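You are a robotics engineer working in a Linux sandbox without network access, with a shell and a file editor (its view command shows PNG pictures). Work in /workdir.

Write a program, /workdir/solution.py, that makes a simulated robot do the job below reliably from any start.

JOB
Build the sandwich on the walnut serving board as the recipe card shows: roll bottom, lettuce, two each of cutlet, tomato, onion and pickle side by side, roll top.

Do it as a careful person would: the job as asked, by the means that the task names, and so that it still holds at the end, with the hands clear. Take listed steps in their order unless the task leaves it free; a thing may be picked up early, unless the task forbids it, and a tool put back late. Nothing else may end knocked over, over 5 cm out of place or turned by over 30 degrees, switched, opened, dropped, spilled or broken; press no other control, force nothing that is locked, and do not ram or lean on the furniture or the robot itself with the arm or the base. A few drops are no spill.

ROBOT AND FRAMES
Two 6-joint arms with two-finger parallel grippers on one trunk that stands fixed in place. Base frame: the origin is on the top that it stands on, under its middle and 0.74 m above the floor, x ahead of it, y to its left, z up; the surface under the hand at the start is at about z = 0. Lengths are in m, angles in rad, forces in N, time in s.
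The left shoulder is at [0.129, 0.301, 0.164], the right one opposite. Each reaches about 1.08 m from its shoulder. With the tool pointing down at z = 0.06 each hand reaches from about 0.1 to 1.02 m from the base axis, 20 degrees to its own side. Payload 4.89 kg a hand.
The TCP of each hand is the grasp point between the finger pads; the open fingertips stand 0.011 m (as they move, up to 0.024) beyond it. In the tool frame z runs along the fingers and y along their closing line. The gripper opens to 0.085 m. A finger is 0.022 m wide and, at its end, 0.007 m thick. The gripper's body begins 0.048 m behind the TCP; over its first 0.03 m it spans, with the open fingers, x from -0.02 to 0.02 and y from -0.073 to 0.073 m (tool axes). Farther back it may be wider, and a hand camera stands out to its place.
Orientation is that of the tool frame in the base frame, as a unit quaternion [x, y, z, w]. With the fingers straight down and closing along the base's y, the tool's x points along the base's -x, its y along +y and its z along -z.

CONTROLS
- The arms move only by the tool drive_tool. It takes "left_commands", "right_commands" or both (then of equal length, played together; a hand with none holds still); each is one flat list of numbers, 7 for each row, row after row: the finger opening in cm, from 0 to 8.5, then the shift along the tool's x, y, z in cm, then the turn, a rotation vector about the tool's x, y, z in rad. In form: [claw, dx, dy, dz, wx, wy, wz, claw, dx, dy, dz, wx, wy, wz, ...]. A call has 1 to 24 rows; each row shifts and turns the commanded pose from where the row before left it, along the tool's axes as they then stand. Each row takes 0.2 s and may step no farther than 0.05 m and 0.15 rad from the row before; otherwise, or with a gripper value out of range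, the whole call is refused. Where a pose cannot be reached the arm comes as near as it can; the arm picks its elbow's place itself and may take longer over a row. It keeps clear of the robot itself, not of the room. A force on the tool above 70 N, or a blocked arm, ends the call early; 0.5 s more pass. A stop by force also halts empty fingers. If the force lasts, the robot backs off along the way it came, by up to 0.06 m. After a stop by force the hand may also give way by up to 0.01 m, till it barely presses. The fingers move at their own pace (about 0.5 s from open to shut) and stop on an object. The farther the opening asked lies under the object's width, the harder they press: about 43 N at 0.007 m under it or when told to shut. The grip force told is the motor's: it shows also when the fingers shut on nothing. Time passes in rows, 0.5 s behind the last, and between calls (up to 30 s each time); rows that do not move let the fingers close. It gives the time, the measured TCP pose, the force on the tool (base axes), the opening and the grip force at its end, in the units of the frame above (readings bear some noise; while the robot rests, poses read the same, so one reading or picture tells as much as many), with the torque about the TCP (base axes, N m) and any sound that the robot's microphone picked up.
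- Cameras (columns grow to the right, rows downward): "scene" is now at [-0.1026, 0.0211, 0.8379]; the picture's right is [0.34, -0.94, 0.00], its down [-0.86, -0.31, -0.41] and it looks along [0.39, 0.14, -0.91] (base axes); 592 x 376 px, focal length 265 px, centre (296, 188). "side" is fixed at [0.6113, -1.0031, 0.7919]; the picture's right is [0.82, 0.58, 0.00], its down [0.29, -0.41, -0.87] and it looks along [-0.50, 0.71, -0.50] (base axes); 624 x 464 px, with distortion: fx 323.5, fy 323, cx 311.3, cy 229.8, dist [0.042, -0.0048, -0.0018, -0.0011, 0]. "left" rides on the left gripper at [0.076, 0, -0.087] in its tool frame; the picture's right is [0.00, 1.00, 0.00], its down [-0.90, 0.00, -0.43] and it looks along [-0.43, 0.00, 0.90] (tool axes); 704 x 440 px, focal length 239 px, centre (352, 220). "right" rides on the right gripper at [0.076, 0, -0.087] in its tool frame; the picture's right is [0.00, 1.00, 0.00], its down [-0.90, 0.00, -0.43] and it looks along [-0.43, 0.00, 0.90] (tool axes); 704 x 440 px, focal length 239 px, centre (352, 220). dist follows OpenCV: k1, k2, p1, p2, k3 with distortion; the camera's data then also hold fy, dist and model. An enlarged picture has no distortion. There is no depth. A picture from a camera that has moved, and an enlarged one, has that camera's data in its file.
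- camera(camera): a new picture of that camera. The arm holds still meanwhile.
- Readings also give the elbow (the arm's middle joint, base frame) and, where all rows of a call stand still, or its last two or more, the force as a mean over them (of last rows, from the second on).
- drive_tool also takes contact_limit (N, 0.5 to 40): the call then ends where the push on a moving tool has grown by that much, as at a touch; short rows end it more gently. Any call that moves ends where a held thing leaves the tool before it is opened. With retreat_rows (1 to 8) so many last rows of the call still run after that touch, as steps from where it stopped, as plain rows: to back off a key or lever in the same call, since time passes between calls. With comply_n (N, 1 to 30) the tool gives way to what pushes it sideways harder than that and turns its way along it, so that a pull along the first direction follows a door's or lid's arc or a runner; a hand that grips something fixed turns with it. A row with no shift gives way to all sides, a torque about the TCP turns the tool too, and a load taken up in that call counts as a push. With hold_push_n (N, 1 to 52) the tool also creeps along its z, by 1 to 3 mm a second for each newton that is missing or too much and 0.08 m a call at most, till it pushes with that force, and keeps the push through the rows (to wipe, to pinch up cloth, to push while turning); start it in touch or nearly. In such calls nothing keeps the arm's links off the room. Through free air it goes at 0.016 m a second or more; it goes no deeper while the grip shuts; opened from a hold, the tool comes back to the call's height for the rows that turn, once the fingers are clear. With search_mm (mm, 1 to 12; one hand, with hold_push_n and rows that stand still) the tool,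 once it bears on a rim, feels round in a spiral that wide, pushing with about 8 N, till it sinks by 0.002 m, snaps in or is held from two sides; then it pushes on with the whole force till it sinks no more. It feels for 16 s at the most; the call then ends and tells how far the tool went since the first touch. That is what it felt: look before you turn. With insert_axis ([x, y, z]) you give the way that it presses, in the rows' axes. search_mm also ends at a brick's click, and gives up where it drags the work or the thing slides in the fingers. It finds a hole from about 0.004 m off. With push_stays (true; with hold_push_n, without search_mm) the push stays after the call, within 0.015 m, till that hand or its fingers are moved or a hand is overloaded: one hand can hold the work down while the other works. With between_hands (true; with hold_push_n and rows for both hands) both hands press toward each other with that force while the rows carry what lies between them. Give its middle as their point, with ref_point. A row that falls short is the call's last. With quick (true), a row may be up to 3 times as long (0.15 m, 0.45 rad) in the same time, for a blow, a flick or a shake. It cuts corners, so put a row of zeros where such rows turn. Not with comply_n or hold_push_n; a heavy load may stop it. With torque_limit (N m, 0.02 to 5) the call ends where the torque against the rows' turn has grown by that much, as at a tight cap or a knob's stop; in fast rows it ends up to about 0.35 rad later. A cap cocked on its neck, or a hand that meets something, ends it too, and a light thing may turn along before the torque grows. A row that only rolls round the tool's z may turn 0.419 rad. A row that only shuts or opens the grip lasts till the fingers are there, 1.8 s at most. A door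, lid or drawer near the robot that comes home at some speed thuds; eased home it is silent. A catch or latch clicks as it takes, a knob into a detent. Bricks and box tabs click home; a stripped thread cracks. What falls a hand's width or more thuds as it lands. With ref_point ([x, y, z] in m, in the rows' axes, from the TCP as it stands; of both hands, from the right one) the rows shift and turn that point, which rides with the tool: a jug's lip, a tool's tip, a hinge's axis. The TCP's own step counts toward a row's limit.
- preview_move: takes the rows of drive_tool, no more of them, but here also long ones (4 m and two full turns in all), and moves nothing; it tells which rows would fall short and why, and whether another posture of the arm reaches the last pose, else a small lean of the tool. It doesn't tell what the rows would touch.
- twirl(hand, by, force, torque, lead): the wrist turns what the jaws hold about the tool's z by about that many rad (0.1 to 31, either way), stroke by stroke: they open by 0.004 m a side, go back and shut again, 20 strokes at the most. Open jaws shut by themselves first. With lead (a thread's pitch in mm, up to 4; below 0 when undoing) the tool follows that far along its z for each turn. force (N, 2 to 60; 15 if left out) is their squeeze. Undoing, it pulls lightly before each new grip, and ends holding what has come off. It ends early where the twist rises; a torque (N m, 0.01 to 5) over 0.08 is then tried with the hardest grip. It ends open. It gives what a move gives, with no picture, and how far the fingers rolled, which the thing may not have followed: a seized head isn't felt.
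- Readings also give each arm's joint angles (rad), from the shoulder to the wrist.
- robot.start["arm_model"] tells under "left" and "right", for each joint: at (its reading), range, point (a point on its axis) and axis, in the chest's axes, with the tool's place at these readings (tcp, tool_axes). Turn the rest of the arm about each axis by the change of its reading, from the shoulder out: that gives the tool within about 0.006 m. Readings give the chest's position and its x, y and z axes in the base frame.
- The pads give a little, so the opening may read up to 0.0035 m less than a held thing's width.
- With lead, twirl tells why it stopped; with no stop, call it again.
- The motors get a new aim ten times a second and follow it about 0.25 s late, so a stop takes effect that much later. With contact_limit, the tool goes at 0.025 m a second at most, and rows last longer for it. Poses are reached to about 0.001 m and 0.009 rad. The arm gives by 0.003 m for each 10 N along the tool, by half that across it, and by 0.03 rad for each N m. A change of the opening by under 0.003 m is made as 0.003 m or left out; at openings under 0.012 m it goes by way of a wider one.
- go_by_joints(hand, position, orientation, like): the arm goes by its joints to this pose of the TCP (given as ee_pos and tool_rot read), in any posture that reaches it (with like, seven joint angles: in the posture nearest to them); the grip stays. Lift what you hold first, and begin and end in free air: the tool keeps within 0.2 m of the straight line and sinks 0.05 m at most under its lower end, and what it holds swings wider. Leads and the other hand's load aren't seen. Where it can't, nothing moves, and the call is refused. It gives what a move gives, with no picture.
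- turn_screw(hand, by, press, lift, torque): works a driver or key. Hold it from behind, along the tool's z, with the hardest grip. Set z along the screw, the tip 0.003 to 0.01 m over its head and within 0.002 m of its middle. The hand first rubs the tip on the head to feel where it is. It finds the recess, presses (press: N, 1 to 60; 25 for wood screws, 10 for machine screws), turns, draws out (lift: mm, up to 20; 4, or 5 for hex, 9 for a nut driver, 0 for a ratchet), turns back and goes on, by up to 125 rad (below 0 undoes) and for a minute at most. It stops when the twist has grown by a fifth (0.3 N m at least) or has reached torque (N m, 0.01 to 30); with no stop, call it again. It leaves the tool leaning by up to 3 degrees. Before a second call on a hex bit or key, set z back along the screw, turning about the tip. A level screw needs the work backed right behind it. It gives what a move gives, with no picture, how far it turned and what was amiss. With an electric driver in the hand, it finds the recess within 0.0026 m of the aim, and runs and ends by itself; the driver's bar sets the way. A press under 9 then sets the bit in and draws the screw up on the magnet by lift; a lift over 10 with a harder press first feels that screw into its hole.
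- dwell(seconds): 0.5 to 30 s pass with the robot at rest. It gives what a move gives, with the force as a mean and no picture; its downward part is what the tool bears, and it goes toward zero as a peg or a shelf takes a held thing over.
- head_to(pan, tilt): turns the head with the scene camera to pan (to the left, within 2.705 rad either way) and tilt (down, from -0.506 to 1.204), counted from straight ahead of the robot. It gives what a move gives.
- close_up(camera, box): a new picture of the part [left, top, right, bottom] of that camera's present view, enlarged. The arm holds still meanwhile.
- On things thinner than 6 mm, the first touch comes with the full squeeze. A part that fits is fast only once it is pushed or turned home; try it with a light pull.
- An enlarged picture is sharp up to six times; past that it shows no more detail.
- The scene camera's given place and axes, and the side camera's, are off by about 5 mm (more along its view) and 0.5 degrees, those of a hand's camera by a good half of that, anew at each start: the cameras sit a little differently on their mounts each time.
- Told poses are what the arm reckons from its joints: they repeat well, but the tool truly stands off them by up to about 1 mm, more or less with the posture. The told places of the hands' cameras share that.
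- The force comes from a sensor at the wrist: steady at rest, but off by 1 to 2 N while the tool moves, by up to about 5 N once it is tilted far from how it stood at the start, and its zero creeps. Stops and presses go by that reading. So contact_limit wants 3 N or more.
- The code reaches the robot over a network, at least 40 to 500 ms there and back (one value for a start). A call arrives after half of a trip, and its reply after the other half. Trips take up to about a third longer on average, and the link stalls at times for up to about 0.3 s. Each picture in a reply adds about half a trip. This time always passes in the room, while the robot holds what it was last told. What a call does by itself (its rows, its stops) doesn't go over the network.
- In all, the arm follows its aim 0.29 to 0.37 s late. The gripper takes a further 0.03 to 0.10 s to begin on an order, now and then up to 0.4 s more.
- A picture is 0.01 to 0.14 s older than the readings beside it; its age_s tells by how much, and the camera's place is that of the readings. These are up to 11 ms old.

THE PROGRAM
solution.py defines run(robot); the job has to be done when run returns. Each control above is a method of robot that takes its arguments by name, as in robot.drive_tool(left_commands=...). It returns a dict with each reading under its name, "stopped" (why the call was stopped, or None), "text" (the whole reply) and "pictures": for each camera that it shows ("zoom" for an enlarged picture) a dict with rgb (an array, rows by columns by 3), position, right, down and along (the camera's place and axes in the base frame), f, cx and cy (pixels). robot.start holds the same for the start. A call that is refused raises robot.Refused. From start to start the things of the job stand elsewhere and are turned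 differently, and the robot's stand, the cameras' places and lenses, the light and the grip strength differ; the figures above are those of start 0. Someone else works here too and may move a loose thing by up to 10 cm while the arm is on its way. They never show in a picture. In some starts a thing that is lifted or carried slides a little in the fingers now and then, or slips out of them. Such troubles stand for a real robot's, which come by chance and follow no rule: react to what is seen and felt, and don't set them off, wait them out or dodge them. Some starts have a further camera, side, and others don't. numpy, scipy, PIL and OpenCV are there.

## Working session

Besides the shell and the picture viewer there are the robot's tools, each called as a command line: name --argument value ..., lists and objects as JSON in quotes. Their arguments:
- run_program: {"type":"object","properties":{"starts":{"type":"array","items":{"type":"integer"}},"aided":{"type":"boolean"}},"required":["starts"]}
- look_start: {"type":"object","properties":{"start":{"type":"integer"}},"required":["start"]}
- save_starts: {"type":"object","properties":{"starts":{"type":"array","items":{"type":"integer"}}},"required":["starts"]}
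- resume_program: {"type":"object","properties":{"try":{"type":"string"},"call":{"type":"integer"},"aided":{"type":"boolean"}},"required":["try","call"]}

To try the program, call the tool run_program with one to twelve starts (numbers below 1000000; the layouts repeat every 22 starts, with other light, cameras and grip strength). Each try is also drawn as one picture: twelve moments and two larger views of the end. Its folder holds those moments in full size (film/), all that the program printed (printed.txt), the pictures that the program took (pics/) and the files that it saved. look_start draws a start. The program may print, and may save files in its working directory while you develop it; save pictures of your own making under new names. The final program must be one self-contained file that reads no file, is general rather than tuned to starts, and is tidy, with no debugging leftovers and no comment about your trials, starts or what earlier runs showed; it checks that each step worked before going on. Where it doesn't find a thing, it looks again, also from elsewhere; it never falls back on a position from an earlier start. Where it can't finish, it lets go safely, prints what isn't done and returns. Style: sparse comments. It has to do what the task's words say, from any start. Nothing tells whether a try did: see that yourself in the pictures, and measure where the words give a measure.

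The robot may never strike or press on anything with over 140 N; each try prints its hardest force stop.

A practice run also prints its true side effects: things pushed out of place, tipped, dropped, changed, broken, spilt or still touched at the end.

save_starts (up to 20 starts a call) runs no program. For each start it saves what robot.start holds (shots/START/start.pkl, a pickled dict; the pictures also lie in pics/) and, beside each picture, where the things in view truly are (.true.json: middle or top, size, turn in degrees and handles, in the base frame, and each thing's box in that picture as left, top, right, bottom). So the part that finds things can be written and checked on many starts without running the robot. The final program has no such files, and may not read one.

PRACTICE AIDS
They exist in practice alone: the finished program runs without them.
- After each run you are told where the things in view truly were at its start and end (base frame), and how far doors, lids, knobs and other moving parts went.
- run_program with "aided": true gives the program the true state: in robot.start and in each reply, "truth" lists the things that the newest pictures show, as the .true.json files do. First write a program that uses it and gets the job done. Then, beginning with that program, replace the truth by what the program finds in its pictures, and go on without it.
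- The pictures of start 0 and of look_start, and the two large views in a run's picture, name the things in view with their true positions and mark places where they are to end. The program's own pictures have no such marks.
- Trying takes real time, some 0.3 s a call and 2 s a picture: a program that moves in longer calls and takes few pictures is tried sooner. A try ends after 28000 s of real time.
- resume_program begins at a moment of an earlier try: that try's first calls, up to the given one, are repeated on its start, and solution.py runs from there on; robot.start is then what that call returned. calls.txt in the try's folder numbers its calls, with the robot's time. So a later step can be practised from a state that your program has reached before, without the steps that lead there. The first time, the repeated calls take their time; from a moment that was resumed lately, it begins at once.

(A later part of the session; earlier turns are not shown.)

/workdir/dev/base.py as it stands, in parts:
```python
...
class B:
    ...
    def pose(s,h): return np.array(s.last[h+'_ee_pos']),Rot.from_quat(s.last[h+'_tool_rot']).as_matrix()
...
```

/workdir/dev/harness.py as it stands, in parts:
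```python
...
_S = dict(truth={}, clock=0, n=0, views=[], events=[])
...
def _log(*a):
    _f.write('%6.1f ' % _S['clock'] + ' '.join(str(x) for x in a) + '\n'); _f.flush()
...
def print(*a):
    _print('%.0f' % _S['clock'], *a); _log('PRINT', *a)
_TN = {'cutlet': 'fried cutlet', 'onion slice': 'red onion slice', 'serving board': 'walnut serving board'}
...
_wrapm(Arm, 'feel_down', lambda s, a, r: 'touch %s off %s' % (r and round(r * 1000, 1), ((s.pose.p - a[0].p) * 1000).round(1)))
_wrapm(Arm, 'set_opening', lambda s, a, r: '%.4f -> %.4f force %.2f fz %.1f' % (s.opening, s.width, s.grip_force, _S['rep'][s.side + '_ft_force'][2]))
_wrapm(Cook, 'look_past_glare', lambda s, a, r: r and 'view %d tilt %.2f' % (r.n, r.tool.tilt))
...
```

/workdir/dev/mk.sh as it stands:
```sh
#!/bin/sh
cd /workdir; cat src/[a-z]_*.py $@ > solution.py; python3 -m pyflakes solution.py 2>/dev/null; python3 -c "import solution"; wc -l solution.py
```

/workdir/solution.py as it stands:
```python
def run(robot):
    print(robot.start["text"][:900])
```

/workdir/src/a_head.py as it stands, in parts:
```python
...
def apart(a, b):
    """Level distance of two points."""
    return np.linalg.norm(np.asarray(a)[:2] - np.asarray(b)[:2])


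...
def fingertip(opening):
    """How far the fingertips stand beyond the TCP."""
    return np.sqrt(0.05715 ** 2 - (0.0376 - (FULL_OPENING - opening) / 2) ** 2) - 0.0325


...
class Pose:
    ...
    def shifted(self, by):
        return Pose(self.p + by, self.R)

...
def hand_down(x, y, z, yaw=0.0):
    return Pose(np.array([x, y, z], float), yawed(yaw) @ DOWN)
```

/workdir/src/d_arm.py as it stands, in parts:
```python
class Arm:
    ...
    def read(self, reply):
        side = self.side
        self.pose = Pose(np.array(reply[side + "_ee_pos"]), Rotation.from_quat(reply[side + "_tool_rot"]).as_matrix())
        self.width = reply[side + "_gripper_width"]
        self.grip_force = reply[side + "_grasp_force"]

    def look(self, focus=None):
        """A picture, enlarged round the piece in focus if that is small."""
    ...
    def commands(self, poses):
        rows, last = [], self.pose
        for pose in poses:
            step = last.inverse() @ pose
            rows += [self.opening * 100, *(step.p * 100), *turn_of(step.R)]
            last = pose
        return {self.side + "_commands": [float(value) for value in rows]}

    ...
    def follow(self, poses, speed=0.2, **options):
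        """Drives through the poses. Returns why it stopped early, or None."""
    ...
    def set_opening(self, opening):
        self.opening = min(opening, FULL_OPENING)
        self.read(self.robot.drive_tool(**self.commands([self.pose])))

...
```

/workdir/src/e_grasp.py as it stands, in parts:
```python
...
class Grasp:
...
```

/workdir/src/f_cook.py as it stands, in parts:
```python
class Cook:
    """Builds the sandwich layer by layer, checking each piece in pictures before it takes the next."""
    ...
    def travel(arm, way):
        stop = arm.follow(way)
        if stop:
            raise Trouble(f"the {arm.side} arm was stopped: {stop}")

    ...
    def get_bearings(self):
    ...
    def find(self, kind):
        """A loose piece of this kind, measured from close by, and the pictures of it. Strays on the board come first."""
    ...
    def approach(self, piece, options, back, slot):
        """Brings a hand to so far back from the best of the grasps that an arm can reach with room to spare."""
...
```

```bash
cd /workdir; cat > dev/exp4.py <<'EOF'

def _t(name, p):
    ts = [t for t in _S['truth'] if t['name'] == _TN.get(name, name)]
    return min(ts, key=lambda t: apart(t['centre'], p)) if ts else None
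def _exp(robot):
    cook = Cook(robot); cook.get_bearings()
    plan = {13: [(CUTLET, 3), (CUTLET, 9), (TOMATO, 3), (TOMATO, 9), (ONION, 3), (ROLL_TOP, 3), (ROLL_BOTTOM, 9)]}[13]
    seen = []
    for kind, push in plan:
        cook.sightings = [s for s in cook.sightings if all(apart(s.pose.p, p) > 0.05 for p in seen)]
        piece, views = cook.find(kind); seen.append(piece.pose.p)
        top = piece.pose.p[2] + kind.height / 2
        opts = [Grasp(hand_down(*piece.pose.p[:2], top + fingertip(0.014) - 0.004, y), 0.014, 0) for y in np.arange(0, 6.28, 0.5)]
        arm, g = cook.approach(piece, opts, UP * 0.02, piece)
        cook.travel(arm, [g.pose.shifted(UP * 0.007)])
        f0 = np.array(_S['rep'][arm.side + '_ft_force'])
        stop = arm.follow([g.pose], 0.003, contact_limit=2.0)
        _log('touch', kind.name, push, bool(stop), 'tip over top', round((arm.pose.p[2] - fingertip(arm.width) - top) * 1000, 1), np.array(_S['rep'][arm.side + '_ft_force']) - f0)
        d = np.array([-0.0, 0.03 * np.sign(arm.sign), 0]) * (push < 5)
        n = 10
        rows = []
        for i in range(n): rows += [1.4, *(arm.pose.R.T @ d * 100 / n), 0, 0, 0]
        rep = arm.robot.drive_tool(**{arm.side + '_commands': [float(x) for x in rows]}, hold_push_n=float(push)); arm.read(rep)
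        _log('dragged', 'tip over top', round((arm.pose.p[2] - fingertip(arm.width) - top) * 1000, 1), np.array(rep[arm.side + '_ft_force']) - f0, rep['text'][-300:].replace('\n', ' | '))
        arm.follow([arm.pose.shifted(UP * 0.08)], 0.08); arm.set_opening(0.085); arm.look()
        t = _t(kind.name, piece.pose.p); _log('moved', t and (np.array(t['centre']) - piece.pose.p).round(3))
        print(kind.name, push, piece.pose.p.round(3))
_real_run = _exp
EOF
dev/mk.sh dev/harness.py dev/exp4.py; rm -f log.txt
```

```text
1391 solution.py
```

run_program --starts '[13]' --aided true

```text
start 13: the program ran to its end; ended at 222 s after 186 calls; force stops 0; side effects: none; picture: runs/023_start13/film.png
truly, at the start (base frame, m): roll bottom middle [0.318, 0.54, 0.01], turned -49.0 degrees; lettuce leaf middle [0.452, -0.192, 0.019], its own corners [[0.413, -0.14, 0.017], [0.437, -0.253, 0.018], [0.491, -0.242, 0.018], [0.468, -0.128, 0.017]], 100% lying open; fried cutlet middle [0.23, 0.247, 0.008], turned -64.0 degrees; fried cutlet middle [0.431, 0.223, 0.021], turned 179.0 degrees; tomato slice middle [0.239, -0.263, 0.011], turned -83.0 degrees; tomato slice middle [0.355, -0.213, 0.011], turned -32.0 degrees; red onion slice middle [0.138, -0.214, 0.005], turned -113.0 degrees; red onion slice middle [0.148, 0.001, 0.005], turned -161.0 degrees; pickle chip middle [0.452, -0.323, 0.005], turned 49.0 degrees; pickle chip middle [0.261, -0.34, 0.01], turned 104.0 degrees; roll top middle [0.371, 0.379, 0.013], turned 11.0 degrees; walnut serving board middle [0.344, 0.037, 0.008], turned -85.0 degrees; recipe card middle [0.628, -0.056, 0.133], turned -86.0 degrees; small draining rack middle [0.387, 0.261, 0.007], turned -98.0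 degrees; white prep mat middle [0.29, -0.225, 0.003], turned -90.0 degrees
truly, at the end (base frame, m): roll bottom middle [0.319, 0.54, 0.01]; lettuce leaf middle [0.452, -0.192, 0.019], its own corners [[0.413, -0.14, 0.017], [0.437, -0.253, 0.018], [0.491, -0.242, 0.018], [0.468, -0.128, 0.017]], 100% lying open; fried cutlet middle [0.231, 0.253, 0.008], turned -64.0 degrees; fried cutlet middle [0.432, 0.222, 0.021], turned 179.0 degrees; tomato slice middle [0.239, -0.234, 0.011], turned -83.0 degrees; tomato slice middle [0.355, -0.213, 0.011], turned -32.0 degrees; red onion slice middle [0.138, -0.184, 0.005], turned -113.0 degrees; red onion slice middle [0.148, 0.001, 0.005], turned -161.0 degrees; pickle chip middle [0.452, -0.323, 0.005], turned 49.0 degrees; pickle chip middle [0.261, -0.34, 0.01], turned 104.0 degrees; roll top middle [0.371, 0.406, 0.012]; walnut serving board middle [0.344, 0.037, 0.008], turned -85.0 degrees; small draining rack middle [0.387, 0.261, 0.007], turned -98.0 degrees
55 cutlet 3 [0.231 0.247 0.008]
74 cutlet 9 [0.431 0.223 0.021]
118 tomato slice 3 [ 0.239 -0.264  0.01 ]
145 tomato slice 9 [ 0.355 -0.214  0.01 ]
178 onion slice 3 [ 0.139 -0.215  0.004]
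201 roll top 3 [0.37  0.379 0.013]
222 roll bottom 9 [0.317 0.541 0.01 ]
```

```bash
cd /workdir; d=$(ls -d runs/*_start13 | tail -1); grep " touch \|dragged\| moved" $d/log.txt | cut -c1-120
```

```text
  50.5 touch cutlet 3 True tip over top -0.8 [-0.8 -0.1  2.9]
  51.8 dragged tip over top -1.1 [ 0.2 -1.1  2. ] t angles: [-1.67, -0.386, 0.0, 1.847, 1.459, 1.569, -0.471] | right_el
  55.2 moved [-0.     0.006  0.   ]
  67.8 touch cutlet 9 True tip over top -0.6 [-0.5  0.6  1.2]
  70.5 dragged tip over top -1.1 [-1.5  0.4  8.6] 67, -0.386, 0.0, 1.847, 1.459, 1.569, -0.471] | right_elbow: [0.0832, 
  74.1 moved [ 0.001 -0.001  0.   ]
 111.7 touch tomato slice 3 True tip over top -1.1 [ 0.7 -0.5  1.5]
 114.4 dragged tip over top -1.1 [ 0.6 -1.2  2.6] int angles: [-0.003, -0.044, 0.0, 0.768, 0.723, 1.567, 0.002] | right_
 117.8 moved [0.    0.03  0.001]
 139.3 touch tomato slice 9 True tip over top -0.9 [0.3 0.  0. ]
 142.0 dragged tip over top -2.3 [-2.  -0.8  8. ] .227, -0.014, 0.0, 2.494, 2.478, 1.571, 0.227] | right_elbow: [0.053, 
 145.4 moved [0.    0.001 0.001]
 172.3 touch onion slice 3 True tip over top -0.4 [ 0.3 -0.6  0.2]
 175.0 dragged tip over top -0.7 [ 0.  -1.3  2.5] nt angles: [-1.677, -0.393, 0.0, 1.847, 1.456, 1.569, -0.476] | right_
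 178.4 moved [-0.001  0.031  0.001]
 195.1 touch roll top 3 True tip over top -2.8 [0.2 0.3 1.8]
 197.7 dragged tip over top -4.6 [ 0.2 -1.8  2.5] nt angles: [-1.677, -0.393, 0.0, 1.847, 1.456, 1.569, -0.476] | right_
 201.1 moved [ 0.001  0.027 -0.001]
 215.6 touch roll bottom 9 True tip over top -2.6 [0.1 0.5 1.4]
 218.3 dragged tip over top -7.8 [0.4 0.6 6.2] .677, -0.393, 0.0, 1.847, 1.456, 1.569, -0.476] | right_elbow: [0.084, -0
 221.7 moved [ 0.002 -0.001  0.   ]
```

```bash
cd /workdir; grep -n "STOP" runs/023_start13/log.txt | cut -c1-170
```

```text
9:  50.5   STOP call 30 stopped in row 10 (left hand): the force on the tool changed by as much as was asked; the commanded pose now lies on the row's line, as far along 
20:  67.8   STOP call 45 stopped in row 10 (left hand): the force on the tool changed by as much as was asked; the commanded pose now lies on the row's line, as far along
77: 111.7   STOP call 113 stopped in row 11 (left hand): the force on the tool changed by as much as was asked; the commanded pose now lies on the row's line, as far alon
88: 139.3   STOP call 131 stopped in row 10 (right hand): the force on the tool changed by as much as was asked; the commanded pose now lies on the row's line, as far alo
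101: 172.3   STOP call 153 stopped in row 11 (left hand): the force on the tool changed by as much as was asked; the commanded pose now lies on the row's line, as far alo
112: 195.1   STOP call 168 stopped in row 14 (left hand): the force on the tool changed by as much as was asked; the commanded pose now lies on the row's line, as far alo
123: 215.6   STOP call 182 stopped in row 14 (left hand): the force on the tool changed by as much as was asked; the commanded pose now lies on the row's line, as far alo
```

```bash
cd /workdir && ls . src dev runs && wc -l src/* && cat src/a_head.py src/b_kinds.py src/c_view.py
```

```text
.:
dev
old
pics
runs
shots
solution.py
src
start0

dev:
base.py
cal.py
cal2.pkl
cal2.py
cal3.py
col.py
crops.pkl
crops.py
data.py
e1.py
e2.py
e3.py
e4.py
e5.py
ed.py
ev1.pkl
ev1.py
ev2.py
exp1.py
exp2.py
exp3.py
exp4.py
fing.py
grips.py
harness.py
lay.py
lg.sh
lib.py
m1.png
m2.png
mk.sh
mont.py
o1.py
o2.py
o3.py
pal.py
pal2.py
pix.pkl
pix2.pkl
slips.py
sum.py
t1.py
t2.py
t3.py
t4.py
t5.py

runs:
003_start0
004_start0
005_start0
006_start0
007_start8
008_start22
008_start24
008_start25
008_start28
008_start39
008_start41
009_start0
009_start8
010_start13
010_start14
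010_start17
010_start19
010_start2
010_start20
010_start3
010_start4
010_start6
011_start0
011_start13
012_start1
012_start10
012_start11
012_start12
012_start15
012_start19
012_start2
012_start20
012_start4
012_start5
012_start7
012_start9
013_start42
013_start5
013_start64
013_start86
014_start5
014_start64
014_start86
015_start42
015_start64
015_start86
016_start5
017_start0
017_start1
017_start13
017_start2
017_start5
017_start8
018_start5
019_start1
019_start2
019_start8
020_start108
020_start15
020_start16
020_start18
020_start19
020_start21
020_start26
020_start34
020_start36
020_start47
020_start50
020_start61
021_start15
022_start15
023_start13

src:
a_head.py
b_kinds.py
b_palette.py
c_view.py
c_vision.py
d_arm.py
e_grasp.py
f_cook.py
  134 src/a_head.py
   51 src/b_kinds.py
   14 src/b_palette.py
  114 src/c_view.py
  245 src/c_vision.py
  154 src/d_arm.py
   61 src/e_grasp.py
  503 src/f_cook.py
 1276 total
"""Builds the cutlet sandwich of the recipe card on the walnut serving board."""
from dataclasses import dataclass, replace
from functools import cached_property
from itertools import chain, product

import cv2
import numpy as np
from scipy import ndimage
from scipy.optimize import least_squares
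from scipy.spatial import ConvexHull
from scipy.spatial.transform import Rotation

UP = np.array([0.0, 0.0, 1.0])
DOWN = np.diag([-1.0, 1.0, -1.0])
FULL_OPENING = 0.085
FINGER_HALF_WIDTH = 0.011
FINGER_THICKNESS = 0.007
PAD_THICKNESS = 0.002
WRIST_OFFSET = 0.134
WRIST_TO_TCP = 0.242


class Trouble(Exception):
    """A step did not work out."""


def turn(vector):
    return Rotation.from_rotvec(vector).as_matrix()


def turn_of(matrix):
    return Rotation.from_matrix(matrix).as_rotvec()


def yawed(angle):
    return turn(UP * angle)


def wrap(angle, period=2 * np.pi):
    return (angle + period / 2) % period - period / 2


def lean_of(normal):
    """The shortest turn that takes the vertical to this direction."""
    axis = np.cross(UP, normal)
    size = np.linalg.norm(axis)
    return axis * (np.arctan2(size, normal[2]) / size if size > 1e-9 else 0.0)


def apart(a, b):
    """Level distance of two points."""
    return np.linalg.norm(np.asarray(a)[:2] - np.asarray(b)[:2])


def box(xs, ys, zs):
    return np.array([[x, y, z] for x in xs for y in ys for z in zs], float)


def fingertip(opening):
    """How far the fingertips stand beyond the TCP."""
    return np.sqrt(0.05715 ** 2 - (0.0376 - (FULL_OPENING - opening) / 2) ** 2) - 0.0325


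def tip_corners(opening):
    ys = [side * (opening / 2 + out) for side in (-1, 1) for out in (0, FINGER_THICKNESS)]
    return box((-FINGER_HALF_WIDTH, FINGER_HALF_WIDTH), ys, [fingertip(opening)])


def hand_parts(opening):
    """Corner points of the gripper's convex parts in the tool frame."""
    def slab(half_x, ys, z):
        return box((-half_x, half_x), ys, [z])

    tip, gap = fingertip(opening), opening / 2
    finger = [slab(0.011, (gap, gap + 0.008), tip), slab(0.011, (gap, gap + 0.016), tip - 0.012),
              slab(0.012, (gap, gap + 0.020), tip - 0.040)]
    links = [slab(0.020, (gap + 0.002, gap + 0.028), tip - 0.044), slab(0.020, (0.006, 0.066), -0.080)]
    palm = [slab(0.032, (-0.040, 0.040), -0.059), slab(0.036, (-0.040, 0.040), -0.085)]
    return [np.vstack(part) * [1, side, 1] for part in (finger, links) for side in (1, -1)] + [np.vstack(palm)]


def hand_bulk(opening):
    """Points on the hand behind its fingers: knuckles, body, camera and wrist."""
    knuckle = opening / 2 + 0.026
    return np.vstack([box((-0.02, 0.02), (-knuckle, knuckle), [fingertip(opening) - 0.042]),
                      box((-0.02, 0.02), (-0.073, -0.035, 0, 0.035, 0.073), (-0.048, -0.078)),
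                      box((0.05, 0.10), (-0.025, 0.025), (-0.078, -0.12)),
                      box((-0.04, 0.04), (-0.04, 0.04), (-0.12, -0.18, -0.24))])


@dataclass(frozen=True, eq=False)
class Pose:
    p: np.ndarray
    R: np.ndarray

    def __matmul__(self, other):
        return Pose(self.p + self.R @ other.p, self.R @ other.R)

    def inverse(self):
        return Pose(-self.R.T @ self.p, self.R.T)

    def apply(self, points):
        return np.asarray(points) @ self.R.T + self.p

    def shifted(self, by):
        return Pose(self.p + by, self.R)

    def at_height(self, z):
        return Pose(np.array([self.p[0], self.p[1], z]), self.R)

    def is_near(self, other, distance, angle):
        return np.linalg.norm(self.p - other.p) < distance and np.linalg.norm(turn_of(self.R.T @ other.R)) < angle

    @property
    def yaw(self):
        return np.arctan2(self.R[1, 0], self.R[0, 0])

    @property
    def tilt(self):
        return np.arccos(min(1.0, abs(self.R[2, 2])))


def level(x, y, z, yaw=0.0):
    return Pose(np.array([x, y, z], float), yawed(yaw))


def leaning(roll, pitch):
    return Pose(np.zeros(3), turn([roll, pitch, 0.0]))


def hand_down(x, y, z, yaw=0.0):
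    return Pose(np.array([x, y, z], float), yawed(yaw) @ DOWN)


@dataclass(frozen=True, eq=False)
class Kind:
    """Size, shape, look and handling of one sort of thing. Its x is its long axis, its origin its middle."""
    name: str
    length: float
    width: float
    height: float
    squareness: float       # exponent of the superellipse that is its outline
    profile: tuple          # (share of the height from the middle, inset) of that outline
    looks: dict             # how much each colour of the palette speaks for it
    squeeze: float = 0.0    # how far under its width the fingers close
    hold: float = 0.0       # the least grip force that counts as a hold
    tips: float = 0.0025    # height of the gripping fingertips over its underside
    play: float = 0.005     # how far from its place it may lie
    sag: float = 0.0        # how far its ends hang down when it is held by its middle

    @property
    def is_round(self):
        return self.length == self.width

    def outline(self, inset=0.0, count=48):
        angle = np.linspace(0, 2 * np.pi, count, endpoint=False)
        rim = np.column_stack([np.cos(angle), np.sin(angle)])
        rim /= np.linalg.norm(rim, self.squareness, axis=1, keepdims=True)
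        return rim * [self.length / 2 - inset, self.width / 2 - inset]

    @cached_property
    def surface(self):
        rings = [(self.outline(inset), share * self.height) for share, inset in self.profile]
        return np.vstack([np.column_stack([ring, np.full(len(ring), z)]) for ring, z in rings])


SLAB = ((-0.5, 0.0), (0.5, 0.0))
BOARD = Kind("serving board", 0.250, 0.130, 0.016, 40, ((-0.45, 0.0), (0.4, 0.0)), {"walnut": 1, "crust": 0.5})
ROLL_BOTTOM = Kind("roll bottom", 0.180, 0.058, 0.020, 2.8, ((-0.5, 0.006), (-0.1, 0.0), (0.45, 0.0)),
                   {"crumb": 1, "white": 0.6, "crust": 0.4}, squeeze=0.011, hold=1.4, play=0.012, sag=0.015)
LETTUCE = Kind("lettuce leaf", 0.145, 0.073, 0.0015, 2.6, ((0.0, 0.0),),
               {"lettuce": 1, "pickle": 0.3}, squeeze=0.014, tips=-0.009, play=0.009, sag=0.015)
CUTLET = Kind("cutlet", 0.085, 0.055, 0.016, 2.5, ((-0.5, 0.005), (-0.2, 0.0), (0.2, 0.0), (0.5, 0.005)),
              {"cutlet": 1, "crust": 0.3}, squeeze=0.0036, hold=1.8, play=0.006)
TOMATO = Kind("tomato slice", 0.052, 0.052, 0.009, 2, SLAB, {"tomato": 1}, squeeze=0.006, hold=1.2)
ONION = Kind("onion slice", 0.048, 0.048, 0.009, 2, SLAB, {"onion": 1}, squeeze=0.0035, hold=1.2)
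PICKLE = Kind("pickle chip", 0.036, 0.036, 0.009, 2, SLAB, {"pickle": 1}, squeeze=0.0045, hold=1.2)
ROLL_TOP = Kind("roll top", 0.180, 0.058, 0.026, 2.8, ((-0.5, 0.0), (-0.1, 0.001), (0.25, 0.007), (0.5, 0.020)),
                {"crust": 1, "crumb": 0.5, "cutlet": 0.5}, squeeze=0.012, hold=1.4, play=0.007, sag=0.010)
FOODS = (ROLL_BOTTOM, ROLL_TOP, LETTUCE, CUTLET, TOMATO, ONION, PICKLE)

SINGLE, PAIR = (0.0,), (-0.0445, 0.0445)
RECIPE = ((ROLL_BOTTOM, SINGLE), (LETTUCE, SINGLE), (CUTLET, PAIR), (TOMATO, PAIR), (ONION, PAIR), (PICKLE, PAIR),
          (ROLL_TOP, SINGLE))

TABLE_COLOUR = np.array([99.0, 114.0, 103.0], np.float32)


def sample(image, pixels, outside=np.nan):
    flat = pixels.reshape(-1, 2)
    return ndimage.map_coordinates(image, flat.T[::-1], float, order=1, cval=outside).reshape(pixels.shape[:-1])


def tints(rgb):
    """Warmth, greenness and brightness of colours."""
    r, g, b = np.moveaxis(np.log(np.asarray(rgb, np.float32) + 12), -1, 0)
    return np.stack([r - b, g - (r + b) / 2, (r + g + b) / 3], axis=-1)


def table_gain(rgb):
    """The factors that bring the table's green to its standard colour, or None where it doesn't show."""
    pixels = cv2.blur(rgb, (3, 3))[::3, ::3].reshape(-1, 3)
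    tint = tints(pixels)[:, :2]
    middle = tints(TABLE_COLOUR)[:2]
    for spread in ((0.2, 0.05), (0.15, 0.04), (0.12, 0.03)):
        near = np.linalg.norm((tint - middle) / spread, axis=1) < 1
        if near.sum() < 500:
            return None
        middle = np.median(tint[near], axis=0)
    return (TABLE_COLOUR / np.median(pixels[near], axis=0)).astype(np.float32)


def told_place(picture):
    axes = np.column_stack([picture["right"], picture["down"], picture["along"]])
    return Pose(np.array(picture["position"]), Rotation.from_matrix(axes).as_matrix())


class View:
    """A hand camera's picture. seat: the camera's told place on the tool; mount: how far it sits off that."""

    def __init__(self, picture, seat, mount, opening, gain):
        self.tool = told_place(picture) @ seat.inverse()
        self.camera = told_place(picture) @ Pose(mount, np.eye(3))
        self.opening = opening
        self.f = picture["f"]
        self.centre = np.array([picture["cx"], picture["cy"]]) - 0.5
        self.rgb = cv2.GaussianBlur(picture["rgb"].astype(np.float32), (0, 0), 0.7) * gain
        self.grey = self.rgb.mean(axis=2)
        self.hidden = self.covered(self.tool.apply(part) for part in hand_parts(opening))

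    @cached_property
    def colours(self):
        """How well each pixel matches each colour of the palette."""
        tint = np.moveaxis(tints(self.rgb) / TINT_SPREAD, -1, 0).copy()
        likeness = {name: sum((1 + ((tint - swatch[:, None, None]) ** 2).sum(axis=0) / 8) ** -6
                              for swatch in tints(swatches) / TINT_SPREAD) for name, swatches in PALETTE.items()}
        total = sum(likeness.values())
        return {name: value / total for name, value in likeness.items()}

    def pixels(self, local):
        return self.f * local[..., :2] / np.maximum(local[..., 2:], 1e-3) + self.centre

    def project(self, points):
        return self.pixels(self.camera.inverse().apply(points))

    def scale(self, point):
        """Pixels for each metre at this point."""
        return self.f / max(self.camera.inverse().apply(point)[2], 0.02)

    def covered(self, bodies):
        """The pixels that convex bodies cover, each given by its points."""
        mask = np.zeros(self.grey.shape, np.uint8)
        for body in bodies:
            local = self.camera.inverse().apply(body)
            if local[:, 2].max() > 0.01:
                cv2.fillConvexPoly(mask, cv2.convexHull(np.clip(self.pixels(local), -2e4, 2e4).astype(np.int32)), 1)
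        return ndimage.binary_dilation(mask, iterations=2)

    def share(self, looks, gain=1.0, without=()):
        image = sum(min(1.0, gain * weight) * self.colours[name] for name, weight in looks.items())
        return np.where(self.hidden | self.covered(without), np.nan, image)


def mount_error(view):
    """How far the camera sits off the view's place for it, from the edges of the dark finger pads."""
    tip = fingertip(view.opening)
    points, outward = [], []
    for y in (-view.opening / 2, view.opening / 2):
        for z in np.linspace(tip - 0.030, tip - 0.006, 12):
            points += [[-FINGER_HALF_WIDTH, y, z], [FINGER_HALF_WIDTH, y + np.sign(y) * PAD_THICKNESS, z]]
            outward += [[-1, 0, 0], [1, 0, 0]]
        for x in np.linspace(-0.006, 0.006, 10):
            points.append([x, y, tip])
            outward.append([0, 0, 1])
    tool = view.camera.inverse() @ view.tool
    local = tool.apply(points)

    def drift(direction):
        return view.pixels(local + 1e-3 * np.array(direction) @ tool.R.T) - view.pixels(local)

    normal = drift(np.cross(outward, [0, 1, 0]))[:, ::-1] * [1, -1]
    normal *= (np.sign((drift(outward) * normal).sum(axis=1)) / np.linalg.norm(normal, axis=1))[:, None]
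    grey = view.grey
    pad = np.percentile(grey[-60:], 25)
    best = np.zeros(3)
    for step, reach, gap in ((0.0015, 11, 2.5), (0.0005, 4, 1.2), (0.00015, 4, 0.8)):
        shifts = best + step * (np.indices([2 * reach + 1] * 3).reshape(3, -1).T - reach)
        edge = view.pixels(local - shifts[:, None])
        outer, inner = sample(grey, edge + gap * normal, pad), sample(grey, edge - gap * normal, pad)
        if gap > 2:
            score = np.clip((outer - inner) / (inner + 5), -0.3, 0.6) - 0.2 * np.clip(inner / pad - 1.5, 0, 2)
        else:
            edge = view.pixels(local - best)
            contrast = sample(grey, edge + 3 * normal, pad) - sample(grey, edge - 3 * normal, pad)
            score = (outer - inner) / np.maximum(contrast, 15)
        best = shifts[score.mean(axis=1).argmax()]
    return best
```

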